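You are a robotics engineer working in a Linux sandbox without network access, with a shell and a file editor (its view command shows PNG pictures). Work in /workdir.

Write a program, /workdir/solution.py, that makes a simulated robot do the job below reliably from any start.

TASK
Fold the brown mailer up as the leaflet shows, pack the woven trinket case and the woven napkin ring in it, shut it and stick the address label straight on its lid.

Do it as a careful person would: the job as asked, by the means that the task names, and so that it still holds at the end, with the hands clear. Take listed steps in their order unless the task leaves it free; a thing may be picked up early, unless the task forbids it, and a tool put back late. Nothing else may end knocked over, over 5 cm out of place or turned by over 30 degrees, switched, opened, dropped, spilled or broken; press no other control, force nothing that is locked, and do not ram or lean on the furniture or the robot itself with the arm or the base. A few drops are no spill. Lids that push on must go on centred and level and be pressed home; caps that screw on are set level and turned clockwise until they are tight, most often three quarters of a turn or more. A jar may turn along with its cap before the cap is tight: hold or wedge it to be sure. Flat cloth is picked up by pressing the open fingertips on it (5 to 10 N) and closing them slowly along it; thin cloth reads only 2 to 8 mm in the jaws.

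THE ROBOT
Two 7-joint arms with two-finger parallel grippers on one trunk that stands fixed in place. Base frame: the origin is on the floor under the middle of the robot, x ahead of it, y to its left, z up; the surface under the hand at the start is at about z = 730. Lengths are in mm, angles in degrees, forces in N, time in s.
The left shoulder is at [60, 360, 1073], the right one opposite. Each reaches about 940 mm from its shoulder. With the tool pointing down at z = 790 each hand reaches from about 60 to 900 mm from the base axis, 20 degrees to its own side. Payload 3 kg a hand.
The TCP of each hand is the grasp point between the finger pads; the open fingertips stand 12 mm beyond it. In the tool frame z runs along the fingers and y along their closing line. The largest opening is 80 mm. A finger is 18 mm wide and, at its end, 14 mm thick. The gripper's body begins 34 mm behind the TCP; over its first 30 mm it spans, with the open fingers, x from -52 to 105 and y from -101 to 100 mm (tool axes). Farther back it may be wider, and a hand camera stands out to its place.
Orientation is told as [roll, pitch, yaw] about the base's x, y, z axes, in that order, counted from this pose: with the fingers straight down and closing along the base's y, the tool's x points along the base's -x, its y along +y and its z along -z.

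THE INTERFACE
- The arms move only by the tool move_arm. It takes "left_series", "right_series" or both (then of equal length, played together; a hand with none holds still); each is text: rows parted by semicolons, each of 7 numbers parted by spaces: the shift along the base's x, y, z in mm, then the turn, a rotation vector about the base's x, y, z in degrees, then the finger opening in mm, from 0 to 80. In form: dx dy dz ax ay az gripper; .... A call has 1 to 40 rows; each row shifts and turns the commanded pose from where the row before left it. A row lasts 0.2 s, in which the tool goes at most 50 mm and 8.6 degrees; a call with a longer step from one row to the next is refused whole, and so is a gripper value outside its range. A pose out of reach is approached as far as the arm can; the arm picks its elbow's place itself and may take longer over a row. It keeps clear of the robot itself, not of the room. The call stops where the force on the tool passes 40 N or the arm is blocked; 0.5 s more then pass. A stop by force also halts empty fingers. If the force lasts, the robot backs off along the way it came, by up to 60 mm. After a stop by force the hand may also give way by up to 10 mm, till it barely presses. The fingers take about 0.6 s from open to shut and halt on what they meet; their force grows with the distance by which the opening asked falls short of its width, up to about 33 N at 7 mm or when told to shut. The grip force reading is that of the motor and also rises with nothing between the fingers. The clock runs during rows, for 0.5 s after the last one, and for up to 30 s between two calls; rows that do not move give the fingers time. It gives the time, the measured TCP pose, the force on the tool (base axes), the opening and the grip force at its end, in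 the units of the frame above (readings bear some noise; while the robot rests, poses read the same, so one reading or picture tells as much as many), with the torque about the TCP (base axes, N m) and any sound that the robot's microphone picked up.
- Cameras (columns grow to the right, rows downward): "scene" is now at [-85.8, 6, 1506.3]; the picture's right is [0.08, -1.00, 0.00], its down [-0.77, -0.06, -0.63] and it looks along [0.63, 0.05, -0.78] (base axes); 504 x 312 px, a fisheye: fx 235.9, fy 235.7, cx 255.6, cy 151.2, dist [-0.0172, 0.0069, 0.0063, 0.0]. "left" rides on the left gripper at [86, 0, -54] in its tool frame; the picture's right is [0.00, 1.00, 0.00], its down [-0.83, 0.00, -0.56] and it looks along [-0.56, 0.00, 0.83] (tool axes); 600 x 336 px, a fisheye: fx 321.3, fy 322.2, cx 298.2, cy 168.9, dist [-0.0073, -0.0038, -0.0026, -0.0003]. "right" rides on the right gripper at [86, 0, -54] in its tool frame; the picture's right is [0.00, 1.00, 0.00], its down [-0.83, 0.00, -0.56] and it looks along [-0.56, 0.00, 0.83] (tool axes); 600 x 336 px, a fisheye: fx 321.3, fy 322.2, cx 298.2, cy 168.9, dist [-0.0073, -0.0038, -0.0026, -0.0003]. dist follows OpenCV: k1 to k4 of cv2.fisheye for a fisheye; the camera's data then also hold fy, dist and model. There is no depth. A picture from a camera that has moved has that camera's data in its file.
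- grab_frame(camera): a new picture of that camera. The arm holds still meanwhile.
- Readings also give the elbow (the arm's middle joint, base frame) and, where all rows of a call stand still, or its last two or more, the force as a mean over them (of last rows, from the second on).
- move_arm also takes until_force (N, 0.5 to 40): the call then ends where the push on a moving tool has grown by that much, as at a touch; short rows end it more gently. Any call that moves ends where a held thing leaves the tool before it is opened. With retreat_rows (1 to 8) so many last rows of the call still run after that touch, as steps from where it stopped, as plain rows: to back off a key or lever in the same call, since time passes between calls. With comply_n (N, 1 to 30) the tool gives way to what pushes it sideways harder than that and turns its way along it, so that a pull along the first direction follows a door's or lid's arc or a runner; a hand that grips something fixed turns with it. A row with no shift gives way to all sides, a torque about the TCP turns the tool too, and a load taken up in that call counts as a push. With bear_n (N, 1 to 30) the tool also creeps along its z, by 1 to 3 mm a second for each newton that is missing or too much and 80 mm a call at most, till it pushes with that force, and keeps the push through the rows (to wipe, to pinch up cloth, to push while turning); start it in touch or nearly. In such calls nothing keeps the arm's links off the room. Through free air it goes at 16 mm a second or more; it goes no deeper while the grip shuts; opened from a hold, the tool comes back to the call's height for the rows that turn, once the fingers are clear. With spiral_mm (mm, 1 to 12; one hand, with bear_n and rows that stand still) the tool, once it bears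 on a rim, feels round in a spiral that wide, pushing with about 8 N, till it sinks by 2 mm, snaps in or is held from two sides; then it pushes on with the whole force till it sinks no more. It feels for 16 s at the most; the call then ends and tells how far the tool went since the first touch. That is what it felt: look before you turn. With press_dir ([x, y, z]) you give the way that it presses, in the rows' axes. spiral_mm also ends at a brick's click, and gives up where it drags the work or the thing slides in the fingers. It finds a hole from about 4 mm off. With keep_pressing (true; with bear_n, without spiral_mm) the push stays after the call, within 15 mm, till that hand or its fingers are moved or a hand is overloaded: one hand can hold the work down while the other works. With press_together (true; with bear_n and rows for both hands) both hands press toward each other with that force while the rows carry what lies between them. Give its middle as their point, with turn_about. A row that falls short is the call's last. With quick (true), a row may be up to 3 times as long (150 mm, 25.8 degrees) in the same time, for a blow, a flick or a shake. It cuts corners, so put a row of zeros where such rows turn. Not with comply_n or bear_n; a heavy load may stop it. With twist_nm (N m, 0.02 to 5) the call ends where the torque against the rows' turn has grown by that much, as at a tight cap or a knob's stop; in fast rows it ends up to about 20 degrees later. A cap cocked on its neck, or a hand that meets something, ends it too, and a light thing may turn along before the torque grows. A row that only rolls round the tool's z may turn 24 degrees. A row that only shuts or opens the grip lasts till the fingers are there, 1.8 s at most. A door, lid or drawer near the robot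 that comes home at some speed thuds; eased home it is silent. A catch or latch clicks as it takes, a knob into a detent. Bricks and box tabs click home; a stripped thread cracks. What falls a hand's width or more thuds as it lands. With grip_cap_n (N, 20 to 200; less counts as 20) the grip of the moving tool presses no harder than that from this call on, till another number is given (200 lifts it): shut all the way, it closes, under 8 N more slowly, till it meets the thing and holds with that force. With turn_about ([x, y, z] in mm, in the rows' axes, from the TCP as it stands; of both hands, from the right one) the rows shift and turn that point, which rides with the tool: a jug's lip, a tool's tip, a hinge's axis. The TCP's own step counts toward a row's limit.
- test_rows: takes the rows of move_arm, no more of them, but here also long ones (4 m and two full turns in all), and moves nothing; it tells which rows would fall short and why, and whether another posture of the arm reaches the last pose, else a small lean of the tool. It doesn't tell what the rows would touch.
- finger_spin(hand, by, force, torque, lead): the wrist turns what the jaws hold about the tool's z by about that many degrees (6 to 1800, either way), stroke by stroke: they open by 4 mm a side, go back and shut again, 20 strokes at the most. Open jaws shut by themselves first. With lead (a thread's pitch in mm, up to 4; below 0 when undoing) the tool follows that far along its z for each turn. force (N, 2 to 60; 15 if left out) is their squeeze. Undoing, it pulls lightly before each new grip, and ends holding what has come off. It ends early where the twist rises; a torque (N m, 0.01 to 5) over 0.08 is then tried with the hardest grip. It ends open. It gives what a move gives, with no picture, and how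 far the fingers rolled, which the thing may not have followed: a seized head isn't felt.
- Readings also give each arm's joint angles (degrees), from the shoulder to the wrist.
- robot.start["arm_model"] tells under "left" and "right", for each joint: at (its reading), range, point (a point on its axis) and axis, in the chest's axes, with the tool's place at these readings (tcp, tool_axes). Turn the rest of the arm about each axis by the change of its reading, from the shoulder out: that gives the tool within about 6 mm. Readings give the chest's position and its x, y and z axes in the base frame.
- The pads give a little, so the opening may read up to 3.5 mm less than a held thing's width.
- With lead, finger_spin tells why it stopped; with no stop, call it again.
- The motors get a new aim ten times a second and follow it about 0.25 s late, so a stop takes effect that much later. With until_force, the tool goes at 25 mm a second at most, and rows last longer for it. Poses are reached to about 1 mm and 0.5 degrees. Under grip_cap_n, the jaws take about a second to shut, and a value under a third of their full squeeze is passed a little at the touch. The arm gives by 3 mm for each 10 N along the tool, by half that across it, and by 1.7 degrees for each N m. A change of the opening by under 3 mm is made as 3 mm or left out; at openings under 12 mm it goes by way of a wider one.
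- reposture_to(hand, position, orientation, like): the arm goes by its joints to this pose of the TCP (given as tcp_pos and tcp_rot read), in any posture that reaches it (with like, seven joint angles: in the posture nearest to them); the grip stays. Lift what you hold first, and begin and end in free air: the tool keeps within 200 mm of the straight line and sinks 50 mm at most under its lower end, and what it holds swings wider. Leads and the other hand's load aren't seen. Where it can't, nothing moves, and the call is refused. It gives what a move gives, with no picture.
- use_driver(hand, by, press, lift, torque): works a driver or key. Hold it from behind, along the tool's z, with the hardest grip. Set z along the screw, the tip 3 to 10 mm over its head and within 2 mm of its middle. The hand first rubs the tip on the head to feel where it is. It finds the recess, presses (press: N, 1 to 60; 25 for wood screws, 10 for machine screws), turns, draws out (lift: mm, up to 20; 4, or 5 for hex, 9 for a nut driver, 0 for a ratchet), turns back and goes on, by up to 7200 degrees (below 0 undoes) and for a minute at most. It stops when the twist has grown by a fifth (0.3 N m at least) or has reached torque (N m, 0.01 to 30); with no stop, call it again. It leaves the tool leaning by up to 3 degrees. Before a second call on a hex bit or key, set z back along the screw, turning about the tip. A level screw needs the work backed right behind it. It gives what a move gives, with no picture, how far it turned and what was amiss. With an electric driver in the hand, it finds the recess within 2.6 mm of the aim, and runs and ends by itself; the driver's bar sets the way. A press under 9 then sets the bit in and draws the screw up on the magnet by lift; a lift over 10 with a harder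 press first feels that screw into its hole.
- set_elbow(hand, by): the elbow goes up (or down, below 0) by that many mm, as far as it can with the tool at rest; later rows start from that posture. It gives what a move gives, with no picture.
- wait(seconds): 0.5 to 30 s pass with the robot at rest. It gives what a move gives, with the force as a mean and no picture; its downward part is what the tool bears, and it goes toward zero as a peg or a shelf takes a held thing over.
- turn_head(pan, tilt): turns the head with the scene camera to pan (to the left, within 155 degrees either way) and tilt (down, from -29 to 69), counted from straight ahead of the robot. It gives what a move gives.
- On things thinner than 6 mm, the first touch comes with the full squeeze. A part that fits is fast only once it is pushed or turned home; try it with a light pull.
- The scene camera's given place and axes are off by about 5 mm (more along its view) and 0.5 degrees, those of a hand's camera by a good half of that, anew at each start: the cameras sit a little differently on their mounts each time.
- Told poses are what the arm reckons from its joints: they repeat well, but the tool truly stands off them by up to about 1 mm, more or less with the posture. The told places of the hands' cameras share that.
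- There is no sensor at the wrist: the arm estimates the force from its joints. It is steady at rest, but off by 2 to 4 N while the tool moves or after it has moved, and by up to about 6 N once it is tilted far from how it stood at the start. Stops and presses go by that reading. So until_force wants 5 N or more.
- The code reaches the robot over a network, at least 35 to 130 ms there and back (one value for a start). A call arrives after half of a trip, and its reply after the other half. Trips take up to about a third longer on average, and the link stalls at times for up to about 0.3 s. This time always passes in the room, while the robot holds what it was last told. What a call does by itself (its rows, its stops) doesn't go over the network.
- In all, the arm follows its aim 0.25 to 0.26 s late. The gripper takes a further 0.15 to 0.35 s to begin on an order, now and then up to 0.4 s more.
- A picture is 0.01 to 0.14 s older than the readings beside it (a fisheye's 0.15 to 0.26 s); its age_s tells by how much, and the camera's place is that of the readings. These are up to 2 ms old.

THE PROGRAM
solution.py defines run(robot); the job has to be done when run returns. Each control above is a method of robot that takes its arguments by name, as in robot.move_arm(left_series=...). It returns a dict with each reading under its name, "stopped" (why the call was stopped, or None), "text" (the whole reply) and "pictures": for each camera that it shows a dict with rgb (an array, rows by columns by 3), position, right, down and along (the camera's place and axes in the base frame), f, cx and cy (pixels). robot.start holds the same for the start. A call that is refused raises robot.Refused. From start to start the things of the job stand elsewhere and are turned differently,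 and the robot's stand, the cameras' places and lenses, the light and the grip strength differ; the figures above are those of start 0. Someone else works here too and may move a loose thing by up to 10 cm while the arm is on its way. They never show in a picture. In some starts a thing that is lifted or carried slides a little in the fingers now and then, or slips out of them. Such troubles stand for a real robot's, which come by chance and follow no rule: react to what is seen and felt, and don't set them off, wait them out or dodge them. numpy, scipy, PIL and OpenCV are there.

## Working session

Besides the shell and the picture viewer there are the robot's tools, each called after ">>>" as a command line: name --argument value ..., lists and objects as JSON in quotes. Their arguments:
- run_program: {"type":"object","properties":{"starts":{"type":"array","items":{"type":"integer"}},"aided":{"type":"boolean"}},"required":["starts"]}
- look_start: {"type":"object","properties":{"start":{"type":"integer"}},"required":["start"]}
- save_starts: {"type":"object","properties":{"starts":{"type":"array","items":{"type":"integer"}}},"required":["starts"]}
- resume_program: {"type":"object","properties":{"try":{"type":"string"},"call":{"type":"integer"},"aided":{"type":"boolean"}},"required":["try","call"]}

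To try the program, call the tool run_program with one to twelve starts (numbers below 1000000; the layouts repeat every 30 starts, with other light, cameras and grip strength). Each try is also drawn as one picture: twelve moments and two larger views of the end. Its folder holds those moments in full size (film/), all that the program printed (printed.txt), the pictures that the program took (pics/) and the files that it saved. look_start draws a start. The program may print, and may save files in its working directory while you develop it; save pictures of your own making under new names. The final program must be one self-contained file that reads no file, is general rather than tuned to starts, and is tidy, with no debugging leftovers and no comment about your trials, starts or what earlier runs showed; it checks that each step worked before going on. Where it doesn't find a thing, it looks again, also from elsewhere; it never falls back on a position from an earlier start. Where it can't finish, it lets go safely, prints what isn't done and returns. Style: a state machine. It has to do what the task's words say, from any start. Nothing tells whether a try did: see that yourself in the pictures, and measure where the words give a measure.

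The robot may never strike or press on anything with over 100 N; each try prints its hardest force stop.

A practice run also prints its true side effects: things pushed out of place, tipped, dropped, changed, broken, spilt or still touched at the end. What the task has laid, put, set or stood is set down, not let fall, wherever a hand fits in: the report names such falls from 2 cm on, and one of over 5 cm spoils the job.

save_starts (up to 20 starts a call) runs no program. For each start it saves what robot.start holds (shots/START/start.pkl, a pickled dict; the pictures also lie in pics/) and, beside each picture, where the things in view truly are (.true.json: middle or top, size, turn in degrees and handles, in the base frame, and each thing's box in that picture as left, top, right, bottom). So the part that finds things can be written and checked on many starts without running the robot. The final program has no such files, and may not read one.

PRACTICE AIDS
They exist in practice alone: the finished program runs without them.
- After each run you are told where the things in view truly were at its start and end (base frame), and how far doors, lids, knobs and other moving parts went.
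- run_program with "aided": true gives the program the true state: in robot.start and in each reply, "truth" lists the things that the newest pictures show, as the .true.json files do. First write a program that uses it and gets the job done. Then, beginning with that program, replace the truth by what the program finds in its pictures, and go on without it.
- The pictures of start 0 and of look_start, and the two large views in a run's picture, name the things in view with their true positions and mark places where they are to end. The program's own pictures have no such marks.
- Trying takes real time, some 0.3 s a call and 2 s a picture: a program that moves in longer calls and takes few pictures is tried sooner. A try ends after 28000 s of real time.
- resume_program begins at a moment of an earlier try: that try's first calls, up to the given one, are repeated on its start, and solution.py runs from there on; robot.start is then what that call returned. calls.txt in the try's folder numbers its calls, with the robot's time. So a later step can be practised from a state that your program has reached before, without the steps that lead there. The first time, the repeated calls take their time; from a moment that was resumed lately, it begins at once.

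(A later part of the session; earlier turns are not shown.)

```bash
cd /workdir/fin; cat p5.py; cat dev.py
```

```text
# ---------------------------------------------------------------- planning

MIDDLE = 35.0               # v of the point about which the blank sweeps the least room
NEAREST = 320.0             # the arms work on the front wall well from this x of the floor on
HAND_BODY = np.vstack([grid((-25, 25), np.linspace(-101, 101, 9), (-34, -95)),
                       grid((-52, 62, 105), (-22, 22), (-50, -95))])


def hand_points(poses):
    """Points on the outside of a hand in each of the poses."""
    def points(gap):
        return np.vstack([HAND_BODY, grid((-9, 9), (-gap / 2 - 16, gap / 2 + 16), [TIP])])

    return np.vstack([at + points(gap) @ axes.T for at, axes, gap in poses])


def swept(legs):
    """Points that either hand passes through in a motion."""
    poses = [each for leg in legs for each in leg.poses]
    points = hand_points(in_rows(poses[0], Leg(poses, 30, 15)))
    return np.vstack([points, points * (-1, 1, 1)])


OUTLINE = np.vstack([BLANK.points[::7], grid((-165, 165), (-85, 85), [0])])
FLAPS = grid(np.linspace(-213, 213, 18), np.linspace(-55, 140, 9), (0, 60))
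FOLDING_ROOM = np.vstack([
    *map(swept, (fold_back_ear(), fold_front_ear(), straighten_back_wall(), roll_flap_over(),
                 [Leg([wedge_pose(250, 90), wedge_pose(230, 12)]), *raise_flap()],
                 fold_wing(), fold_tuck())),
    hand_points([presser_pose(90, 88), presser_pose(36, 58)])])
KEPT_BARE = np.vstack([grid(np.linspace(-215, 215, 19), np.linspace(-130, 225, 15), [0]),
                       FOLDING_ROOM[FOLDING_ROOM[:, 2] < 34]])


def gap_to_block(points, low, high):
    return np.maximum(low - points, points - high).max(-1).min()


def shortfall(have, want):
    return max(0.0, want - have)


def glide(start, goal):
    """Frames that take the blank from start to goal, turning it about its middle."""
    first, last = (frame.moved(0, MIDDLE).origin[:2] for frame in (start, goal))
    turn = wrap(goal.yaw - start.yaw)
    count = math.ceil(max(np.linalg.norm(last - first), abs(turn) * 2.9) / 12)
    return [Frame(*first + (last - first) * share, start.yaw + turn * share).moved(0, -MIDDLE)
            for share in np.linspace(0, 1, count + 1)[1:]]


def passed(frames, points=OUTLINE):
    return np.vstack([frame.to_base(points) for frame in frames])


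class Table:
    """What stands where on the table, and where there is room."""

    def __init__(self, edge, left):
        self.edge, self.left = edge, left
        self.leaflet = None
        self.label = None
        self.things = {}

    def clearance(self, points):
        """How far points keep from the feeder, the leaning leaflet and the robot's stand."""
        x, y, z = points.T
        foot, middle = self.leaflet or (self.edge + 400, y)
        leaflet = 0.8 * (foot + np.minimum(0.73 * (z - TABLE), 170) - x)
        return min(gap_to_block(self.label.to_local(points), *FEEDER),
                   np.maximum(leaflet, abs(y - middle) - 230).min(),
                   np.maximum(x - 175, z - TABLE - 20).min())

    def in_the_way(self, points, margin=8):
        return [thing for thing, place in self.things.items()
                if np.linalg.norm(points[:, :2] - place, axis=1).min() < thing.radius + margin]

    def busy(self, mailer, brink, work):
        """Points that the blank or the hands will pass over."""
        return np.vstack([passed([mailer, *self.way(mailer, brink.moved(0, 40))]),
                          passed(self.way(mailer, brink)),
                          passed([brink, *glide(brink, work)], FLAPS), work.to_base(KEPT_BARE)])

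    def at_brink(self, mailer, brink):
        overhang = self.edge - mailer.to_base((-LIFT_U, FRONT_EDGE, 0))[0]
        return 9 <= overhang <= 45 and mailer.x >= NEAREST - 10 and mailer.near(brink, 20, 6)

    def work_place(self):
        """Where the hands have room to fold the mailer."""
        def cost(frame):
            return (20 * shortfall(self.clearance(frame.to_base(FOLDING_ROOM)), 20)
                    + 0.6 * abs(frame.x - 500) + 0.3 * abs(frame.y)
                    + 30 * len(self.in_the_way(frame.to_base(KEPT_BARE))))

        places = grid(np.arange(max(self.edge + 110, 420), 620, 15), np.arange(-30, 226, 15))
        return min((Frame(x, y, SQUARE) for x, y in places), key=cost)

    def brink_place(self, mailer, work):
        """Where the blank's front edge stands out over the table's, to get a finger under it."""
        def cost(frame):
            points = np.vstack([frame.to_base(OUTLINE), passed([frame, *glide(frame, work)], FLAPS)])
            return (20 * shortfall(self.clearance(points), 20)
                    + 0.2 * abs(frame.y - mailer.y) + 0.2 * abs(frame.y - work.y)
                    + 30 * len(self.in_the_way(points)))

        x = self.edge - FRONT_EDGE
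        x -= np.clip(x - NEAREST, 13, 24)
        return min((Frame(x, y, SQUARE) for y in range(-60, 61, 15)), key=cost)

    def way(self, start, goal):
        """The blank's way to a goal: straight, or by a spot where it has room to turn."""
        def by(x, y):
            before, after = (Frame(x, y, end.yaw).moved(0, -MIDDLE) for end in (start, goal))
            return glide(start, before) + glide(before, after) + glide(after, goal)

        def cost(frames):
            return len(frames) + 3 * shortfall(self.clearance(passed(frames)), wanted)

        wanted = min(15, self.clearance(start.to_base(OUTLINE)))
        spots = grid(np.arange(130, 270, 30) + self.edge, np.arange(-100, 151, 25))
        return min([glide(start, goal) or [goal], *(by(*spot) for spot in spots)], key=cost)

    def stroke(self, mailer, brink):
        """The blank's next frames toward the brink, and the corner for each hand.

        Two fingers in the back corners pull it true; turning takes two opposite corners.
        """
        frames = self.way(mailer, brink.moved(0, -3))
        nooks = NOOK * [(-1, 1, 1), (1, 1, 1)]
        pushes = [before.to_local(after.to_base(nooks))[:, 1] - NOOK[1]
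                  for before, after in zip([mailer] + frames, frames)]
        if np.maximum(pushes, 0).sum(0).max() < 3 and abs(mailer.offset(brink)[2]) < 30:
            return frames, {-1: (-1, 1), 1: (1, 1)}
        frames = self.way(mailer, brink.moved(0, 40))
        turns = [mailer.offset(frame)[2] for frame in frames]
        if abs(turns[-1]) > 100:
            frames = [frame for frame, turn in zip(frames, turns) if abs(turn / turns[-1]) <= 0.52]
        midway = mailer.moved(turn=mailer.offset(frames[-1])[2] / 2)
        corner = max(grid((-1, 1), (-1, 1)), key=lambda c: midway.to_base(NOOK * (*c, 0))[1])
        return frames, {-1: corner, 1: -corner}

    def nook_stance(self, side, corner, frames):
        """How a hand stands so that it has room while its fingers are in a corner of the blank."""
        def cost(stance):
            poses = [nook_pose(frame, corner, stance, 12, 1) for frame in frames]
            room = self.clearance(ROOM.to_base(hand_points(poses)))
            return 10 * shortfall(room, 22) + abs(stance[0] - outward) / 3 + 2 * stance[1]

        outward = 90 - 90 * side
        return min(grid(outward + side * np.arange(-120, 76, 15), (0, 15, 24)), key=cost)

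    def hand_room(self, thing, place, camera, obstacles=()):
        """How much room the left hand has to grip a thing, with its camera that way."""
        tips = grip_pose(thing, (0, 0, 10), camera, thing.opening)
        points = Frame(*place, SQUARE).to_base(hand_points([tips]))
        low = points[points[:, 2] < TABLE + 30, :2]
        return min([self.clearance(points)]
                   + [np.linalg.norm(low - at, axis=1).min() - other.radius
                      for other, at in self.things.items() if other != thing]
                   + [gap_to_block(frame.to_local(points), *block) for frame, block in obstacles])

    def grip_camera(self, thing, obstacles):
        def cost(camera):
            room = self.hand_room(thing, self.things[thing], camera, obstacles)
            return 10 * shortfall(room, 15) + abs(camera + 90) / 3

        return min(range(-210, -59, 15), key=cost)

    def parking_place(self, thing, busy):
        """The nearest spot on the table that is well clear of the busy points."""
        def cost(place):
            apart = np.linalg.norm(busy[:, :2] - place, axis=1).min() - thing.radius
            return (20 * shortfall(apart, 25) + 0.2 * np.linalg.norm(place - self.things[thing])
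                    + 20 * shortfall(self.hand_room(thing, place, -90), 25))

        return min(grid(np.arange(max(self.edge + 60, 360), 740, 20),
                        np.arange(200, self.left - 69, 20)), key=cost)


# ================= development harness
import builtins, pickle, os, sys, time, traceback
_log = open('log.txt', 'w')
np.set_printoptions(precision=1, suppress=True, linewidth=250)
def print(*a): builtins.print(*a, file=_log); _log.flush()
_T = {}; _n = [0]; _last = ['']; _job = [None]
_SHT = {'brown mailer ': '', 'right ': 'R', 'left ': 'L', ' wall': '', 'wall ': '', 'lid wing': 'wing', 'tuck flap': 'tuck', ' ear': 'Ear'}
def _short(n):
    for a, c in _SHT.items(): n = n.replace(a, c)
    return n
def _FR(n):
    t = _T.get(n); return t and Frame(*t['centre'][:2], t['yaw'])
_shown = {}
def _delta():
    out = []
    for n, t in sorted(_T.items()):
        if 'now' in t:
            if abs(t['now'] - _shown.get(n, 0)) > 2.5: _shown[n] = t['now']; out.append('%s=%.0f' % (_short(n), t['now']))
        elif 'centre' in t and 'yaw' in t:
            p = vec(*t['centre'], t['yaw'], t.get('tilt', 0))
            if n not in _shown or abs(p - _shown[n]).max() > 2.5: _shown[n] = p; out.append('%s%s' % (n.split()[-1], p.astype(int).tolist()))
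    return ' '.join(out).replace(', ', ',')
_call = Arms.call
def call(self, control, **a):
    r = _call(self, control, **a); _n[0] += 1
    for t in r.get('truth') or []: _T[t['name']] = t
    extra = [l[:200] for l in r['text'].split('\n') if l and not l.startswith(('clock', 'left_', 'right_', 'chest', 'head pan', 'stops so far', 'left joints allow', 'right joints allow', 'taken', 'every'))]
    extra = ['touch' if 'as was asked' in l else l for l in extra]
    f = [x for x in traceback.extract_stack()[:-1] if x.name not in ('move', 'go', 'play', 'shift', 'travel', 'call', '<listcomp>', 'reposture')][-1]
    if control in ('move_arm', 'reposture_to'):
        ss = [s for s in HAND if HAND[s] + '_series' in a or a.get('hand') == HAND[s]]
        d = ' '.join('%s%s g%.1f F%s' % (HAND[s][0], np.round(self.point(s)).astype(int).tolist() if self.point(s)[2] > 7 else np.round(self.point(s), 1).tolist(), self.gap(s), np.round(self.frame.axes.T @ self.reading(s, 'wrist_force')).astype(int).tolist()) for s in ss).replace(', ', ',')
        J = ' J' + str([np.round(self.reading(s, 'joint angles')).astype(int).tolist() for s in ss]).replace(', ', ',')
        print(_n[0], 't%.0f' % self.readings['clock'], f.name[:9], d, '|', _delta(), *(['!!', *extra] if extra else []), J)
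    elif control == 'test_rows': print(_n[0], 'test', r['text'][:300])
    elif control == 'grab_frame':
        d = _delta()
        if d: print(_n[0], 'pic', a['camera'], d)
    return r
Arms.call = call
_fit = fit
def fit(shots, shape, guess, *a, **k):
    fr, q = _fit(shots, shape, guess, *a, **k)
    name = [n for n, s in dict(BLANK=BLANK, R1=RAISED[1], L1=RAISED[-1], TRAY=TRAY, PARCEL=PARCEL, LABEL=LABEL, STUCK=STUCK_LABEL).items() if s is shape][0]
    t = _FR('address label' if name in ('LABEL', 'STUCK') else 'brown mailer')
    print('   fit', _n[0], name, [s.camera for s in shots], 'q%.2f' % q, vec(fr.x, fr.y, fr.yaw), 'moved', guess.offset(fr), 'err', t and t.offset(fr), *([s.mount for s in shots[:2]] if k.get('calibrate') else []))
    return fr, q
_ft = find_thing
def find_thing(shot, thing, *a, **k):
    p = _ft(shot, thing, *a, **k); t = _T.get('woven ' + thing.name)
    print('   thing', _n[0], thing.name, p, 'err', None if p is None or t is None else p - t['centre'][:2]); return p
_bs = brown_share
def brown_share(*a):
    v = _bs(*a); print('   brown', v); return v
class Halt(Exception): pass
def _wrap(name):
    f = getattr(Job, name)
    def g(self):
        if name == STOP: raise Halt()
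        print('==', name, 'call', _n[0], 't%.0f' % self.arms.readings['clock'], 'cpu%.0f' % time.process_time(), *[np.round(self.arms.reading(s, 'joint angles')).astype(int) for s in HAND])
        d = {k: v for k, v in self.__dict__.items() if k != 'arms'}
        fr = lambda x: x and (x.x, x.y, x.yaw)
        t = d['table']
        st = dict(state=name, n=_n[0], aim={s: tuple(p) for s, p in self.arms.aim.items()}, frame=fr(self.arms.frame), T=_T,
                  frames={k: fr(v) for k, v in d.items() if isinstance(v, Frame)}, carried=self.carried and self.carried.name,
                  plain={k: v for k, v in d.items() if not isinstance(v, (Frame, Table, Thing)) and k not in ('packed',)},
                  table=t and (t.edge, t.left, t.leaflet, fr(t.label), {k.name: v for k, v in t.things.items()}))
        pickle.dump(st, open('state_%d.pkl' % _n[0], 'wb'))
        try: return f(self)
        except Trouble as e:
            if STRICT and name not in ('make_room', 'pack', 'bring_to_brink', 'calibrate'): print('TROUBLE', name, e); raise Halt()
            raise
    setattr(Job, name, g)
for _s in itertools.chain(*Job.STEPS.values()): _wrap(_s)
def run(robot):
    job = Job(robot); state = 'survey'
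    for t in robot.start.get('truth') or []: _T[t['name']] = t
    if RESUME:
        st = pickle.load(open(RESUME, 'rb')); state = st['state']; _n[0] = st['n']; _T.update(st['T'])
        job.arms.aim = {s: Pose(*p) for s, p in st['aim'].items()}; job.arms.frame = Frame(*st['frame'])
        job.__dict__.update(st['plain']); job.__dict__.update({k: Frame(*v) for k, v in st['frames'].items()})
        by = {t.name: t for t in THINGS}; job.carried = by.get(st['carried'])
        e, l, lf, lab, th = st['table']; job.table = Table(e, l); job.table.leaflet = lf; job.table.label = Frame(*lab); job.table.things = {by[k]: v for k, v in th.items()}
    try: job.run(state)
    except Halt:
        for c in ('scene', LEFT, RIGHT): job.arms.call('grab_frame', camera=c)
    except Exception: print(traceback.format_exc())
    _shown.clear(); print('END t%.0f' % job.arms.readings['clock'], _delta())
```

```bash
cd /workdir/fin; cat p6.py
```

```text
# ---------------------------------------------------------------- the job

FAR = 480.0                 # beyond this x the floor can't be swung over backward
SKIM = 1.3                  # fingertips this high over the table meet the edge of the card
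CARRIER = -1                # the left hand carries the things
GRIP_W = 10.0               # the fingertips' height over the foot of a thing in them
PACK_V = -8.0
IN_MAILER = vec(85, 50)
ONE_WALL, TWO_WALLS, WING_AND_LID = (1.5, 4.5), (7.5, 11.5), (4.2, 8.0)     # jaw readings
EAR_SPOTS = grid((120, 126, 132), (-56, 62), (30, 38, 46))
BESIDE_PARCEL = np.vstack([grid(np.arange(-70, 71, 10), (-66, -78), [50]),
                           grid((-112, 112), np.arange(-40, 41, 10), [50])])


def check(holds, complaint):
    if not holds:
        raise Trouble(complaint)


def within(value, limits):
    return limits[0] <= value <= limits[1]


def around(place, reach):
    return [np.arange(-reach, reach + 0.5) + middle for middle in place]


class Job:
    """The state machine. Each state is a method that checks its work and names the next."""

    STEPS = {"finding the things": ("survey", "calibrate"),
             "folding the mailer up": ("make_room", "bring_to_brink", "raise_walls", "right_ears",
                                       "left_ears", "left_wall", "right_wall"),
             "packing": ("pack",),
             "shutting the lid": ("shut_lid",),
             "sticking the label on": ("take_label", "stick_label")}
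    TRIES = 4
    VISITS = 14

    def __init__(self, robot):
        self.arms = Arms(robot)
        self.mounts = {}
        self.table = self.mailer = self.brink = self.work = None
        self.holder = None      # the side of the hand that holds the front wall
        self.carried = None
        self.swing = 0

    def run(self, state="survey"):
        visits, failures = Counter(), Counter()
        while state:
            visits[state] += 1
            try:
                check(visits[state] <= self.VISITS, "it makes no headway")
                state = getattr(self, state)()
            except Trouble as trouble:
                print(f"{state}: {trouble}")
                failures[state] += 1
                if failures[state] >= self.TRIES:
                    break
                self.withdraw(*(side for side in HAND if side != self.holder))
        self.withdraw(*HAND)
        with contextlib.suppress(Trouble):
            self.arms.rest(*HAND)
        undone = list(itertools.dropwhile(lambda step: state not in self.STEPS[step], self.STEPS))
        print("Not done: " + ", ".join(undone) if undone else "The mailer is packed and labelled.")

    def withdraw(self, *sides):
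        """Set down what is carried, ease the jaws open and rise."""
        arms = self.arms
        for side in sides:
            with contextlib.suppress(Trouble):
                if self.carried and side == CARRIER:
                    self.carried = None
                    arms.feel_down(side, GRIP_W - 5)
                arms.go(side, Pose(gap=min(80, arms.gap(side) + 15)))
                arms.shift(side, 0, 0, max(0, HIGH - arms.aimed(side).at[2]), step=20)
                arms.resync(side)

    # ------------------------------------------------------------ looking

    def look(self, *cameras):
        self.arms.call("wait", seconds=0.5)
        return [Shot(camera, self.arms.call("grab_frame", camera=camera)["pictures"][camera],
                     self.mounts.get(camera)) for camera in cameras]

    def views(self):
        """Pictures of the whole table, from one place after another."""
        self.arms.rest(*HAND)
        for pan, tilt in ((0, 52), (25, 52), (-25, 52), (0, 35)):
            self.arms.call("turn_head", pan=pan, tilt=tilt)
            yield from self.look("scene")
        yield from self.look(LEFT, RIGHT)

    def seek(self, name, finder, *shots):
        """What a finder makes of the shots at hand or, failing that, of new views."""
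        for shot in itertools.chain(shots, self.views()):
            found = finder(shot)
            if found is not None:
                return found
        raise Trouble(f"the {name} is nowhere to be seen")

    def whole_table(self, cell):
        return (np.arange(self.table.edge - 10, self.table.edge + 520, cell),
                np.arange(-640, 640, cell))

    def seek_mailer(self, shape, *shots):
        def finder(shot):
            guesses = [Frame(self.table.edge + 220, y, yaw).moved(0, -50)
                       for y in (-80, 80) for yaw in range(0, 360, 24)]
            frame, quality = fit([shot], shape, search(shot, shape, guesses))
            return frame if quality > GOOD_FIT else None

        self.mailer = self.seek("mailer", finder, *shots)

    def seek_thing(self, thing, *shots):
        self.table.things[thing] = self.seek(
            thing.name, lambda shot: find_thing(shot, thing, *self.whole_table(2.0)), *shots)

    def seek_label(self, *shots):
        self.table.label = self.seek(
            "label", lambda shot: fit_label(shot, *self.whole_table(4.0)), *shots)

    def sight_mailer(self, shape, shots):
        """Find the mailer anew in close shots. Tells whether it was there."""
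        frame, quality = fit(shots, shape, self.mailer)
        if quality < GOOD_FIT:
            guesses = [self.mailer.moved(turn=turn) for turn in (0, -20, 20)]
            frame, quality = fit(shots, shape, search(shots[0], shape, guesses))
        if quality >= GOOD_FIT:
            self.mailer = frame
        return quality >= GOOD_FIT

    def locate(self, shape, goals):
        """Find the mailer from the given poses, again if it has moved far. Gives the shots."""
        for _ in range(3):
            self.arms.frame = expected = self.mailer
            self.arms.travel(goals)
            shots = self.look(*(HAND[side] for side in goals))
            if not self.sight_mailer(shape, shots):
                self.seek_mailer(shape)
            elif self.mailer.near(expected, 30, 12):
                self.arms.frame = self.mailer
                return shots
        raise Trouble("the mailer can't be made out")

    def locate_held(self, side):
        """Find the held mailer by the flap on the free hand's side. Gives the shot."""
        self.arms.frame = self.mailer
        for dv in (0, -30):
            self.arms.go(side, sided(side, shifted(OVER_FLAP, 0, dv, 0)))
            self.arms.untwist(side, 0)
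            shots = self.look(HAND[side])
            frame, quality = fit(shots, RAISED[side], self.mailer, slack=(5, 3, 2))
            if quality >= GOOD_FIT:
                self.arms.frame = self.mailer = frame
                return shots[0]
        raise Trouble("the side flap can't be made out")

    def survey(self):
        scene = next(self.views())
        edge = self.seek("table's edge", lambda shot: front_edge(
            shot, np.arange(195, 560, 2.0), np.arange(-380, 380, 4.0),
            colour_mask(shot.rgb, "brown")), scene)
        self.table = Table(edge, left_end(scene, edge))
        self.seek_mailer(BLANK, scene)
        self.table.leaflet = find_leaflet(scene, edge, self.mailer)
        for thing in THINGS:
            self.seek_thing(thing, scene)
        self.seek_label(scene)
        return "calibrate"

    def calibrate(self):
        """Learn how the hands' cameras sit, from opposite views of the blank."""
        self.arms.frame = ROOM
        u, v, _ = ROOM.to_local(self.mailer.moved(0, 60).origin)
        shots = []
        for way in (1, -1):
            self.arms.travel({side: Pose(vec(u + 160 * side, max(v + 110 * way, 430), 246),
                                         upright(90 * way), 80) for side in HAND})
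            shots += self.look(LEFT, RIGHT)
        fits = [fit(pair, BLANK, self.mailer, calibrate=True) for pair in (shots[::2], shots[1::2])]
        if min(quality for _, quality in fits) < GOOD_FIT:
            self.seek_mailer(BLANK)
            raise Trouble("the blank isn't where it was")
        self.mailer = fits[0][0]
        self.mounts = {shot.camera: shot.mount for shot in shots}
        self.refine_table(shots)
        self.work = self.table.work_place()
        self.brink = self.table.brink_place(self.mailer, self.work)
        return "make_room"

    def refine_table(self, shots):
        """The hands' cameras see the edge and the label more truly than the head does."""
        table = self.table
        edges = [front_edge(shot, np.arange(-34, 35, 2.0) + table.edge, np.arange(-380, 380, 4.0),
                            shot.silhouette(BLANK, self.mailer)) for shot in shots]
        edges = [edge for edge in edges if edge is not None]
        if edges:
            table.edge = float(np.median(edges))
        label, quality = max((fit([shot], LABEL, table.label, channel=brightness)
                              for shot in shots), key=lambda found: found[1])
        if quality >= GOOD_LABEL:
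            table.label = label

    # ------------------------------------------------------------ carrying

    def pick(self, thing, obstacles=()):
        """Find a thing from close by, grip it and lift it. Leaves the arms in its frame."""
        arms, table = self.arms, self.table
        for _ in range(3):
            expected = table.things[thing]
            camera = table.grip_camera(thing, obstacles)
            arms.frame = Frame(*expected, SQUARE)
            arms.travel({CARRIER: grip_pose(thing, (0, 0, 100), camera, thing.opening)})
            place = find_thing(*self.look(HAND[CARRIER]), thing, *around(expected, 130))
            if place is None:
                self.seek_thing(thing)
                continue
            table.things[thing] = place
            if np.linalg.norm(place - expected) < 20:
                break
        else:
            raise Trouble(f"the {thing.name} can't be made out")
        arms.frame = Frame(*place, SQUARE)
        arms.go(CARRIER, *(grip_pose(thing, (0, 0, w), camera) for w in (70, 32)))
        check(arms.feel_down(CARRIER, GRIP_W) is None, f"the fingers met the {thing.name}")
        arms.go(CARRIER, Pose(gap=0))
        check(within(arms.gap(CARRIER), thing.held), f"the jaws missed the {thing.name}")
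        self.carried = thing
        self.carry(grip_pose(thing, (0, 0, GRIP_W + 30), camera), step=15)

    def carry(self, *poses, step=30):
        thing = self.carried
        self.arms.go(CARRIER, *poses, step=step)
        if not within(self.arms.gap(CARRIER), thing.held):
            self.carried = None
            self.table.things[thing] = self.arms.measured(CARRIER).at[:2]
            raise Trouble(f"the {thing.name} slipped out")

    def set_down(self, floor):
        """Lower what is carried till it stands at the given height, and let it go."""
        arms, thing = self.arms, self.carried
        height = arms.feel_down(CARRIER, floor + GRIP_W - 6)
        if height is None or height > floor + GRIP_W + 10:
            arms.shift(CARRIER, 0, 0, 60, step=15)
            raise Trouble(f"the {thing.name} found no footing")
        self.carried = None
        self.table.things[thing] = arms.frame.to_base(arms.point(CARRIER, thing_part(thing)))[:2]
        arms.go(CARRIER, Pose(gap=max(13, arms.gap(CARRIER) + 7)))
        arms.let_up(CARRIER, 0, 0, 24)
        arms.shift(CARRIER, 0, 0, 60)

    def make_room(self):
        """Move the things that lie where the blank or the hands will pass."""
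        table = self.table
        busy = table.busy(self.mailer, self.brink, self.work)
        for thing in table.in_the_way(busy):
            parking = Frame(*table.parking_place(thing, busy), SQUARE)
            self.pick(thing)
            self.arms.frame = parking
            self.carry(grip_pose(thing, (0, 0, GRIP_W + 30)))
            self.carry(grip_pose(thing, (0, 0, GRIP_W + 14)))
            self.set_down(0)
        return "bring_to_brink"

    # ------------------------------------------------------------ folding

    def bring_to_brink(self):
        """Slide the blank, caged between the fingers, till it stands out over the edge."""
        arms, table = self.arms, self.table
        frames, corners = table.stroke(self.mailer, self.brink)
        stances = {side: table.nook_stance(side, corners[side], [self.mailer] + frames)
                   for side in HAND}

        ground = dict.fromkeys(HAND, 0.0)

        def cage(*stations):
            return {side: Leg([nook_pose(frame, corners[side], stances[side], slack, ground[side] + w)
                               for frame, slack, w in stations]) for side in HAND}

        arms.frame, expected = ROOM, self.mailer
        arms.travel({side: leg.poses[0] for side, leg in cage((expected, 12, 150)).items()}, 162)
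        if not self.sight_mailer(BLANK, self.look(LEFT, RIGHT)):
            self.seek_mailer(BLANK)
        if not self.mailer.near(expected, 15, 6):
            return "make_room"
        arms.move(cage(*[(self.mailer, 12, w) for w in (100, 50, 20, 5)]))
        for side, leg in cage((self.mailer, 12, 0)).items():
            check(arms.feel_down(side, -4, step=1) is not None, "the table wasn't felt")
            ground[side] = arms.aimed(side).at[2] - leg.poses[0].at[2]
            print("   ground", side, ground[side])  # DEV
            check(ground[side] < CARD - 0.6, "a finger came down on the blank")
        arms.move(cage(*[(self.mailer, slack, SKIM) for slack in (12, 12, 8, 5, 2)]))
        caught = arms.move(cage(*[(frame, 2, SKIM) for frame in frames]), until_force=15)
        if not caught:
            arms.move(cage((frames[-1], 8, 3), (frames[-1], 10, 30), (frames[-1], 10, 150)))
            self.mailer = frames[-1]
        check(not caught, "a finger caught on the table")
        shots = self.look(LEFT, RIGHT)
        if not self.sight_mailer(BLANK, shots):
            self.seek_mailer(BLANK)
            return "make_room"
        return "raise_walls" if table.at_brink(self.mailer, self.brink) else "bring_to_brink"

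    def raise_walls(self):
        """Pin the back wall, lift the front edge till the floor stands, and crease both."""
        arms = self.arms
        arms.frame = expected = self.mailer
        roll = np.interp(self.mailer.x, (306, 318), (12, 18))
        over_edge = pose((LIFT_U, -70, 90), lift_pose(0, LIFT_REACH, roll).axes, 80)
        arms.travel({-1: sided(-1, over_edge), 1: pin_pose(90)}, 162, twist=20)
        if not (self.sight_mailer(BLANK, self.look(LEFT, RIGHT))
                and self.mailer.near(expected, 6, 3)):
            return "make_room"
        arms.frame = self.mailer
        arms.move({-1: Leg([sided(-1, lift_pose(0, 169, roll))], 25), 1: Leg([pin_pose(8)], 25)})
        check(arms.go(1, pin_pose(-5), until_force=6), "the back wall wasn't felt")
        arms.bear(1, 18, 1.2, keep_pressing=True)
        touched = arms.go(-1, sided(-1, lift_pose(0, 153, roll)), step=3, until_force=5)
        ahead = arms.point(-1, (0, 0, 0))[1] - lift_pose(0, LIFT_REACH, roll).at[1]
        check(touched and abs(ahead) < 4.5, "the front edge wasn't felt")
        arms.frame = self.mailer = self.mailer.moved(0, ahead / 2)
        arms.play(-1, stand_floor_up(roll))
        check(within(arms.gap(-1), ONE_WALL), "the front wall isn't in the jaws")
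        self.holder = -1
        arms.let_up(1, 0, 15, 20)
        arms.go(1, shifted(pin_pose(150), 60, 40, 0), ASIDE)
        if self.mailer.x > FAR:
            standing = arms.aimed(-1)
            arms.frame = self.mailer = self.mailer.moved(0, max(FAR - self.mailer.x, -70))
            arms.go(-1, standing, step=15)
        arms.play(-1, crease_walls())
        held = sided(-1, hold_pose(LIFT_U, 42.5))
        arms.go(-1, held)
        arms.frame = self.mailer = self.work
        arms.go(-1, held, sided(-1, hold_pose(LIFT_U, 39)), step=15)
        check(within(arms.gap(-1), ONE_WALL), "the front wall slipped out")
        return "right_ears"

    def hold_front_wall(self, side, depth=39, gap=40, tip=4):
        """Let a hand take the front wall and bear lightly on it; the other lets go."""
        arms = self.arms
        if self.holder != side:
            arms.go(side, sided(side, hold_pose(150, 160, gap)))
            arms.untwist(side, 20)
            arms.play(side, take_front_wall(depth, gap, tip))
            check(within(arms.gap(side), ONE_WALL), "the front wall isn't in the jaws")
            arms.shift(side, 0, 0, -2.5)
            self.let_go()
            self.holder = side

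    def let_go(self):
        if self.holder:
            self.arms.go(self.holder, Pose(gap=40))
            self.arms.shift(self.holder, 12 * self.holder, 0, 70)
            self.holder = None

    def fold_ears(self, side):
        self.hold_front_wall(-side)
        self.locate_held(side)
        self.arms.play(side, fold_back_ear() + fold_front_ear())
        standing_out = brown_share(self.locate_held(side), EAR_SPOTS * (side, 1, 1),
                                   RAISED[side], self.mailer)
        check(standing_out < 0.3, "an ear still stands out")

    def right_ears(self):
        self.fold_ears(1)
        return "left_ears"

    def left_ears(self):
        self.fold_ears(-1)
        self.arms.play(-1, straighten_back_wall())
        return "left_wall"

    def wedge_under_flap(self, side):
        """The holder tips the mailer so that the other hand gets its fingertips under the flap."""
        arms, held = self.arms, self.arms.aimed(-side)
        pivot = -side * SIDE_HINGE * U
        turns = [rot(V, -side * angle) for angle in np.linspace(0, 9, 7)]
        tipped = [Pose(pivot + turn @ (held.at - pivot), turn @ held.axes) for turn in turns]
        arms.go(side, sided(side, wedge_pose(250, 90)))
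        arms.move({-side: Leg(tipped[1:]), side: Leg([sided(side, wedge_pose(230, 12))], 15)})
        arms.go(side, sided(side, wedge_pose(203, 12)), step=8)
        arms.go(-side, *tipped[-2::-1])

    def lock_wall(self, side):
        """Clamp the double wall and press it down till its tabs click into the floor."""
        arms = self.arms
        clicks = arms.clicks
        arms.play(side, [Leg([clamp_pose(19, 0, 86)] * 5)])
        for _ in range(3):
            outer = 95.7 - arms.gap(side) / 2
            arms.play(side, [Leg([clamp_pose(w, 0, outer) for w in np.linspace(19, 21.5, 6)])])
            if arms.gap(side) < TWO_WALLS[1]:
                break
        check(within(arms.gap(side), TWO_WALLS), "the inner wall isn't folded in")
        for gap in (9.5, 10, 9):
            arms.play(side, [Leg([clamp_pose(20, 18)] * 3 + [clamp_pose(19, gap)] * 5
                                 + [clamp_pose(16, gap)])])
            for _ in range(3):
                if arms.clicks == clicks:
                    arms.bear(side, 28, 1.6)
            arms.bear(side, 25, 1.6)
            arms.let_up(side, 0, 0, 12)
            if arms.clicks > clicks:
                break
        arms.go(side, Pose(gap=30))
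        arms.shift(side, 0, 0, 70)
        return arms.clicks > clicks

    def fold_side_wall(self, side):
        self.hold_front_wall(-side)
        self.locate_held(side)
        self.wedge_under_flap(side)
        self.arms.play(side, raise_flap() + roll_flap_over())
        check(self.lock_wall(side), "the side wall's tabs didn't click")

    def left_wall(self):
        self.fold_side_wall(-1)
        return "right_wall"

    def right_wall(self):
        self.fold_side_wall(1)
        self.let_go()
        self.arms.rest(1)
        return "pack"

    # ------------------------------------------------------------ packing and shutting

    def pack(self):
        """Look into the mailer and put in the first thing that isn't there."""
        arms = self.arms
        shot, = self.locate(TRAY, {CARRIER: OVER_TRAY})
        missing = [thing for thing in THINGS if not self.lies_in_mailer(thing, shot)]
        if not missing:
            return "shut_lid"
        thing = missing[0]
        self.pick(thing, [(self.mailer, MAILER_BLOCK)])
        arms.frame = self.mailer
        over_spot = grip_pose(thing, (thing.spot, -25, 80))
        self.carry(*approach_tray(thing, arms.aimed(CARRIER)), over_spot)
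        expected = self.mailer
        check(self.sight_mailer(TRAY, self.look(HAND[CARRIER]))
              and self.mailer.near(expected, 110, 30), "the mailer isn't where it was")
        arms.frame = self.mailer
        self.carry(*(grip_pose(thing, (thing.spot, PACK_V, w)) for w in (80, 45)), step=15)
        self.set_down(CARD)
        return "pack"

    def lies_in_mailer(self, thing, shot):
        place = find_thing(shot, thing, *around(self.mailer.origin[:2], 110), base=CARD)
        return place is not None and (abs(self.mailer.to_local((*place, 0))[:2]) < IN_MAILER).all()

    def shut_lid(self):
        """Fold the wings and the tuck flap in, then swing the lid down and press it."""
        arms = self.arms
        arms.frame = self.mailer
        arms.travel({1: ASIDE}, twist=-5)
        self.hold_front_wall(-1, depth=46, gap=20, tip=0)
        arms.play(1, fold_wing())
        check(within(arms.gap(1), WING_AND_LID), "the right wing isn't in the jaws")
        arms.shift(1, 0, 0, -2)
        self.let_go()
        arms.shift(-1, -110, 0, 70)
        arms.play(-1, fold_wing())
        check(within(arms.gap(-1), WING_AND_LID), "the left wing isn't in the jaws")
        arms.play(-1, leave_wing() + fold_tuck())
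        arms.play(1, leave_wing() + square_wing() + [Leg([ASIDE])])
        frame, quality = fit(self.look(RIGHT), TRAY, self.mailer, slack=(5, 5, 2))
        if quality >= GOOD_FIT:
            arms.frame = self.mailer = frame
        arms.play(-1, lower_lid() + [dwell(6)])
        arms.shift(-1, 0, 0, 12, step=3)
        arms.shift(-1, 0, 0, 70, step=10)
        shot, = self.locate(PARCEL, {-1: OVER_PARCEL})
        check(brown_share(shot, BESIDE_PARCEL, PARCEL, self.mailer) < 0.15, "a flap is left out")
        return "take_label"

    # ------------------------------------------------------------ labelling

    def pose_for_label(self):
        """Put the right arm in a posture from which it can peel the label. Gives that motion."""
        arms, ways = self.arms, []
        for roll, swing, seed in itertools.product((48, 42, 36), (0, -20, 20), PEELING_POSTURES):
            legs = peel_label(roll, swing)
            angles, room = arms.joints_for(1, legs[0].poses[-1], seed)
            ways.append((min(room, 12) + roll - abs(swing) / 10 - seed[2] / 15, swing, legs, angles))
        for _, self.swing, legs, angles in sorted(ways, key=lambda way: -way[0])[:8]:
            poses = [each for leg in legs for each in leg.poses]
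            print("   way", _, self.swing, angles)  # DEV
            with contextlib.suppress(Trouble):
                arms.reposture(1, poses[0], arms.joints_for(1, poses[0], angles)[0])
                if arms.reaches(1, poses):
                    return legs
        raise Trouble("the label is out of reach")

    def take_label(self):
        arms, table = self.arms, self.table
        arms.frame = self.mailer
        arms.travel({-1: sided(-1, ASIDE)})
        for _ in range(3):
            arms.frame = expected = table.label
            arms.travel({1: OVER_LABEL})
            label = fit_label(*self.look(RIGHT), *around(expected.origin[:2], 170))
            if label is None:
                self.seek_label()
                continue
            table.label = label
            if label.near(expected, 25, 12):
                break
        else:
            raise Trouble("the label can't be made out")
        arms.frame = table.label
        arms.play(1, self.pose_for_label())
        check(within(arms.gap(1), (0.15, 1.5)), "the label isn't in the jaws")
        return "stick_label"

    def stick_label(self):
        """Lay the label's far end on the lid, hold it there, let the near end go and dab it on."""
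        arms = self.arms
        self.locate(PARCEL, {-1: OVER_PARCEL})
        arms.travel({-1: shifted(presser_pose(110, 170), -145, 0, 0)}, 200)
        arms.shift(1, 0, 0, 30)
        over_lid = shifted(label_pose(40, self.swing), 0, 0, 90)
        arms.reposture(1, over_lid, arms.joints_for(1, over_lid, LAYING_POSTURE)[0])
        arms.play(1, lay_label(self.swing))
        arms.go(-1, presser_pose(90, 88), presser_pose(36, 68))
        arms.go(-1, presser_pose(36, 60), step=4)
        arms.bear(-1, 8, 1, keep_pressing=True)
        arms.play(1, release_label(self.swing))
        arms.let_up(-1, 0, 4, 16)
        arms.go(-1, *dab_label())
        shots = self.locate(PARCEL, {-1: OVER_PARCEL})
        spot = self.mailer.moved(*LABEL_SPOT)
        label, quality = fit(shots, STUCK_LABEL, spot, channel=brightness)
        if quality < GOOD_FIT or not label.near(spot, 20, 10):
            print("stick_label: the label isn't seen on its spot")
            return "take_label"
        return None


def run(robot):
    Job(robot).run()
```

```bash
cd /workdir/fin; ls ../runs | tail -14; ./L 065_start21 70 230
```

```text
063_start24
063_start4
064_start0
064_start10
064_start13
064_start21
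064_start24
064_start4
065_start0
065_start13
065_start21
065_start22
065_start24
065_start4
22:06:19
#### 065_start21
   thing 19 trinket case [465.6 148.7] err [1.6 0.7]
20 t30 pick l[0,1,33] g72.1 F[0,-2,2] |  
21 t32 feel_down l[0,1,9] g72.1 F[0,0,1] |  
22 t34 pick l[0,1,9] g53.9 F[0,0,1] |  
23 t35 carry l[0,1,40] g53.9 F[0,-1,-2] | case[464,148,772,-40,0] 
24 t38 carry l[0,1,40] g53.9 F[-1,-1,0] | case[408,380,772,-40,0] 
25 t38 carry l[0,0,24] g53.9 F[-1,0,2] | case[407,380,756,-40,0] 
26 t40 feel_down l[0,1,9] g53.9 F[-2,-1,2] | case[408,380,741,-40,0] !! touch 
27 t42 set_down l[0,1,9] g60.9 F[-2,-1,2] |  
28 t43 let_up l[0,1,33] g60.9 F[-2,-2,-4] |  
29 t44 set_down l[1,1,92] g60.9 F[-1,-3,0] |  
30 t47 pick l[-21,0,100] g22.0 F[-2,-2,-2] |  
   thing 32 napkin ring [625.6 256.7] err [1.6 0.7]
33 t50 pick l[-22,0,32] g22.0 F[-1,-3,2] |  
34 t52 feel_down l[-22,0,9] g22.0 F[0,-2,0] |  
35 t53 pick l[-22,0,9] g5.2 F[0,-2,0] |  
36 t54 carry l[-21,-1,39] g5.2 F[-1,-1,-3] | ring[625,255,770,-23,0] 
37 t56 carry l[-21,0,40] g5.2 F[-1,0,0] | ring[629,378,771,-23,0] 
38 t57 carry l[-21,0,24] g5.2 F[-2,-3,-2] | ring[629,378,755,-23,0] 
39 t59 feel_down l[-22,0,9] g5.2 F[-1,-2,-1] | ring[629,379,741,-23,0] !! touch 
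40 t60 set_down l[-22,0,9] g13.3 F[-1,-2,-1] |  
41 t61 let_up l[-22,0,33] g13.3 F[-2,-1,-1] |  
42 t63 set_down l[-22,-1,93] g13.3 F[0,-1,-3] |  
== bring_to_brink call 42 t63 cpu4 [-18  26  13 123 -11  33   3] [ 13 -17  11 152   5  45  20]
43 t67 bring_to_ l[-110,555,150] g0.0 F[-1,-1,0] r[252,538,153] g0.0 F[0,0,-1] |  
44 t68 untwist l[-110,555,150] g0.0 F[1,-3,-2] |  
   fit 47 BLANK ['left', 'right'] q0.90 [544.2 -69.9  61.9] moved [ 0.6 -0.5  0. ] err [ 0.6  1.2 -0.1]
48 t72 bring_to_ l[-109.2,555.7,5.0] g0.0 F[-1,-1,0] r[252,539,9] g0.0 F[1,2,0] |  
49 t74 feel_down l[-109.5,555.3,-0.2] g0.0 F[-1,0,1] |  !! touch 
   ground -1 -0.19999999999997797
50 t77 feel_down r[251.9,538.2,3.6] g0.0 F[0,1,0] |  !! touch 
   ground 1 -0.0972389166862424
51 t78 bring_to_ l[-96.2,559.6,1.0] g0.0 F[-3,-2,-2] r[238.8,535.6,4.7] g0.0 F[0,1,-1] |  
52 t90 bring_to_ l[57.5,644.1,0.7] g0.0 F[-2,-1,0] r[105.7,314.5,4.5] g0.0 F[1,1,-2] | mailer[482,-83,732,-15,0] 
53 t92 bring_to_ l[52,655,150] g0.0 F[-1,-2,-1] r[111,306,153] g0.0 F[1,2,-1] |  
   fit 56 BLANK ['left', 'right'] q0.77 [481.9 -83.  -15.1] moved [2.4 1.4 1. ] err [-0.1  0.  -0.1]
== bring_to_brink call 56 t93 cpu5 [28 43  9 83 -7 55  9] [ 28  -4  24 151 -16  53 -26]
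57 t98 bring_to_ l[27,574,151] g0.0 F[-3,-1,0] r[134,392,152] g10.1 F[1,1,-1] |  !! right hand out of reach, approached as far as the arm can: row 4 (row 4: the arm would meet the other arm; short by 18.0 mm and 0.0 degrees) stopp
bring_to_brink: stopped in row 5 (right hand): the force on the tool passed its limit at 40 N (the readings are from after the stop); the commanded pose is now the measured one
58 t99 withdraw l[27,573,151] g15.0 F[-2,1,0] |  
59 t100 withdraw l[26,574,228] g15.0 F[-2,-2,-3] |  
60 t101 withdraw r[134,391,153] g15.0 F[1,2,-1] |  
61 t103 withdraw r[134,391,229] g15.0 F[0,3,-1] |  
== bring_to_brink call 61 t103 cpu5 [-24  77  93  99 -78  91  30] [ 23  -8  19 141 -17  64 -39]
62 t105 bring_to_ l[12,557,220] g0.0 F[-3,-3,1] r[131,384,224] g8.0 F[-2,0,1] |  !! right hand out of reach, approached as far as the arm can: row 2 (row 2: the arm would meet the other arm; short by 21.0 mm and 0.0 degrees) stopp
bring_to_brink: stopped in row 3 (right hand): the force on the tool passed its limit at 40 N (the readings are from after the stop); the commanded pose is now the measured one
63 t106 withdraw l[13,559,219] g15.0 F[-1,-2,0] |  
64 t107 withdraw l[13,559,227] g15.0 F[-1,-2,-1] |  
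65 t108 withdraw r[133,387,222] g30.1 F[-1,2,-1] |  
66 t109 withdraw r[133,387,227] g30.1 F[0,2,-1] |  
== bring_to_brink call 66 t109 cpu6 [-25  91 103 102 -87 103  31] [ 24  -9  20 144 -20  61 -39]
67 t111 bring_to_ l[9,559,225] g0.0 F[-2,-1,0] r[133,391,224] g29.7 F[1,3,-1] |  !! left hand out of reach, approached as far as the arm can: row 3 (row 3: the arm would meet the other arm; short by 4.0 mm and 1.0 degrees) right h
bring_to_brink: stopped in row 3 (right hand): the force on the tool passed its limit at 40 N (the readings are from after the stop); the commanded pose is now the measured one
68 t112 withdraw l[8,560,225] g15.0 F[-1,-1,1] |  
69 t113 withdraw l[8,560,228] g15.0 F[-3,-1,0] |  
70 t114 withdraw r[133,391,224] g44.8 F[0,3,0] |  
71 t115 withdraw r[133,391,229] g44.8 F[0,3,0] |  
== bring_to_brink call 71 t115 cpu6 [-26  88 101 102 -84 100  31] [ 24  -9  19 143 -20  61 -40]
72 t117 bring_to_ l[0,548,222] g0.0 F[-3,0,1] r[129,390,226] g43.4 F[-1,-2,0] |  !! right hand out of reach, approached as far as the arm can: row 3 (row 3: the arm would meet the other arm; short by 41.0 mm and 1.0 degrees) stopp
bring_to_brink: stopped in row 3 (right hand): the force on the tool passed its limit at 45 N (the readings are from after the stop) (hand on the other arm); the commanded pose is now the measured one
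73 t118 withdraw l[0,549,221] g15.0 F[-2,-1,0] |  
74 t119 withdraw l[0,549,227] g15.0 F[-2,-2,-2] |  
75 t120 withdraw r[131,390,225] g58.4 F[0,2,0] |  
76 t121 withdraw r[131,390,228] g58.4 F[-1,1,-1] |  
77 t124 rest l[-440,520,278] g80.1 F[-1,-2,1] r[440,520,277] g80.1 F[1,1,-1] |  
78 t129 untwist l[-440,520,278] g80.1 F[-1,-4,-2] |  
79 t130 untwist l[-440,520,278] g80.1 F[0,-3,-2] |  
80 t132 untwist r[440,520,278] g80.1 F[1,1,0] |  
Not done: folding the mailer up, packing, shutting the lid, sticking the label on
END t132 label[499,-373,805,-90,0] mailer[482,-83,732,-15,0] feeder[542,-373,767,-90,0] leaflet[848,-211,863,-91,0] ring[629,379,740,-23,0] case[408,380,741,-40,0]
```

```bash
cd /workdir/fin; ls ../runs/065_start4 ../runs/065_start4/film; ./L 065_start13 50 230
```

```text
../runs/065_start4:
calls.txt
film
film.png
log.txt
pics
printed.txt
solution.py
state_0.pkl
state_114.pkl
state_147.pkl
state_16.pkl
state_184.pkl
state_204.pkl
state_224.pkl
state_227.pkl
state_268.pkl
state_29.pkl
state_293.pkl
state_43.pkl
state_6.pkl
state_63.pkl
state_82.pkl

../runs/065_start4/film:
00_0s.png
01_22s.png
02_54s.png
03_83s.png
04_112s.png
05_147s.png
06_197s.png
07_248s.png
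08_310s.png
09_387s.png
10_507s.png
11_608s.png
22:06:19
#### 065_start13
   ground 1 -0.19723891668615146
37 t57 bring_to_ l[-81.1,393.3,0.9] g0.0 F[0,0,0] r[33.3,711.0,4.5] g0.0 F[1,0,0] |  
38 t71 bring_to_ l[-182.4,493.0,0.8] g0.0 F[-4,-3,2] r[150.3,438.2,4.8] g0.0 F[-1,-2,0] | mailer[585,36,732,-30,0] !! touch 
bring_to_brink: a finger caught on the table
39 t73 withdraw l[-184.9,490.6,0.6] g14.0 F[-6,-7,4] | mailer[588,38,732,-31,0] 
40 t76 withdraw l[-180,493,228] g15.0 F[0,-1,0] | LbackEar=9 
41 t77 withdraw r[150.3,438.4,4.9] g15.0 F[-1,-1,0] |  
42 t80 withdraw r[150,438,229] g15.0 F[0,-2,-1] |  
== bring_to_brink call 42 t80 cpu4 [  1  -6  22 141   3  44 -70] [ 32  -9   5 145 -30  51 -62]
43 t83 bring_to_ l[-91,383,150] g0.0 F[0,0,2] r[42,722,154] g0.0 F[1,-2,0] |  
44 t85 untwist l[-90,383,150] g0.0 F[-2,0,1] |  
   fit 47 BLANK ['left', 'right'] q0.01 [549.8  26.1   0.6] moved [-1.4  0.3 -2.9] err [-25.  -28.8  31.6]
   fit 47 BLANK ['left', 'right'] q0.09 [649.7  36.2 -11.3] moved [ 2.5 -7.2  1.2] err [55.6 31.3 19.7]
48 t90 rest l[-441,520,277] g79.8 F[0,-1,1] r[440,520,278] g79.8 F[-1,0,-1] |  
49 t92 untwist l[-440,520,278] g79.8 F[0,0,1] |  
50 t93 untwist r[440,520,277] g79.8 F[-1,-2,-1] |  
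   fit 53 BLANK ['scene'] q0.99 [596.6  39.6 -30.7] moved [-3.  -2.3 -0.7] err [8.3 6.8 0.3]
== make_room call 53 t95 cpu6 [ -18  -10    8  138    2   52 -101] [ -19  -10    9  138    2   52 -101]
== bring_to_brink call 53 t95 cpu6 [ -18  -10    8  138    2   52 -101] [ -19  -10    9  138    2   52 -101]
54 t100 bring_to_ l[-193,494,150] g0.0 F[0,-1,1] r[113,699,154] g0.0 F[0,-1,0] |  
55 t101 untwist l[-194,494,150] g0.0 F[0,0,0] |  
   fit 58 BLANK ['left', 'right'] q0.67 [586.5  38.  -30.6] moved [-7.9 -6.5  0.1] err [0.5 0.2 0.4]
59 t104 bring_to_ l[-192,485,71] g0.0 F[-2,-1,1] r[114,691,78] g0.9 F[-2,3,1] |  !! stopped in row 5 (right hand): the force on the tool passed its limit at 40 N (the readings are from after the stop); the commanded pose is now th
bring_to_brink: stopped in row 5 (right hand): the force on the tool passed its limit at 40 N (the readings are from after the stop); the commanded pose is now the measured one
60 t105 withdraw l[-191,484,73] g15.0 F[0,-1,2] |  
61 t107 withdraw l[-191,485,229] g15.0 F[0,-1,0] |  
62 t108 withdraw r[114,689,78] g15.0 F[0,-1,1] |  
63 t111 withdraw r[114,689,228] g15.2 F[0,-1,0] |  
== bring_to_brink call 63 t111 cpu7 [ 10  -7  12 143   2  44 -70] [ 14  37  18  82 -32  78 -50]
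64 t113 bring_to_ l[-191,484,150] g0.0 F[-1,0,1] r[115,689,153] g0.0 F[-1,-2,-1] |  
   fit 67 BLANK ['left', 'right'] q0.72 [586.3  38.2 -30.6] moved [-0.3  0.1  0. ] err [0.2 0.3 0.4]
68 t116 bring_to_ l[-191,484,56] g0.0 F[-1,1,0] r[113,694,78] g9.9 F[-1,2,3] |  !! stopped in row 6 (right hand): the force on the tool passed its limit at 40 N (the readings are from after the stop); the commanded pose is now the
bring_to_brink: stopped in row 6 (right hand): the force on the tool passed its limit at 40 N (the readings are from after the stop); the commanded pose is now the measured one
69 t117 withdraw l[-191,483,57] g15.0 F[-1,0,1] |  
70 t119 withdraw l[-191,483,229] g15.0 F[0,0,0] |  
71 t120 withdraw r[113,692,78] g15.0 F[-1,0,4] |  
72 t123 withdraw r[114,691,227] g15.2 F[0,-2,-1] |  
== bring_to_brink call 72 t123 cpu7 [  9  -8  13 144   2  44 -70] [ 15  37  17  81 -31  78 -50]
73 t125 bring_to_ l[-190,484,150] g0.0 F[0,0,0] r[114,689,154] g0.0 F[1,-2,-1] |  
   fit 76 BLANK ['left', 'right'] q0.69 [586.2  38.1 -30.6] moved [-0.1 -0.1  0. ] err [0.1 0.2 0.4]
77 t128 bring_to_ l[-191,485,70] g0.0 F[0,0,-1] r[112,689,78] g2.1 F[-1,-2,-2] |  !! stopped in row 5 (right hand): the force on the tool passed its limit at 40 N (the readings are from after the stop); the commanded pose is now t
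bring_to_brink: stopped in row 5 (right hand): the force on the tool passed its limit at 40 N (the readings are from after the stop); the commanded pose is now the measured one
78 t129 withdraw l[-191,485,71] g15.0 F[0,0,1] |  
79 t131 withdraw l[-191,485,230] g15.0 F[1,-1,0] |  
80 t132 withdraw r[113,689,78] g15.0 F[-1,-1,0] |  
81 t134 withdraw r[113,688,228] g15.0 F[0,0,-1] |  
82 t138 rest l[-440,520,278] g80.0 F[1,-1,1] r[440,521,278] g80.0 F[-1,0,0] |  
83 t139 untwist l[-440,520,278] g80.0 F[-1,-1,1] |  
Not done: folding the mailer up, packing, shutting the lid, sticking the label on
END t139 label[666,-166,805,-93,0] mailer[586,38,732,-31,0] LbackEar=9 feeder[709,-168,767,-93,0] leaflet[880,167,863,-85,0] ring[409,420,740,-103,0] case[578,342,741,-22,0]
```

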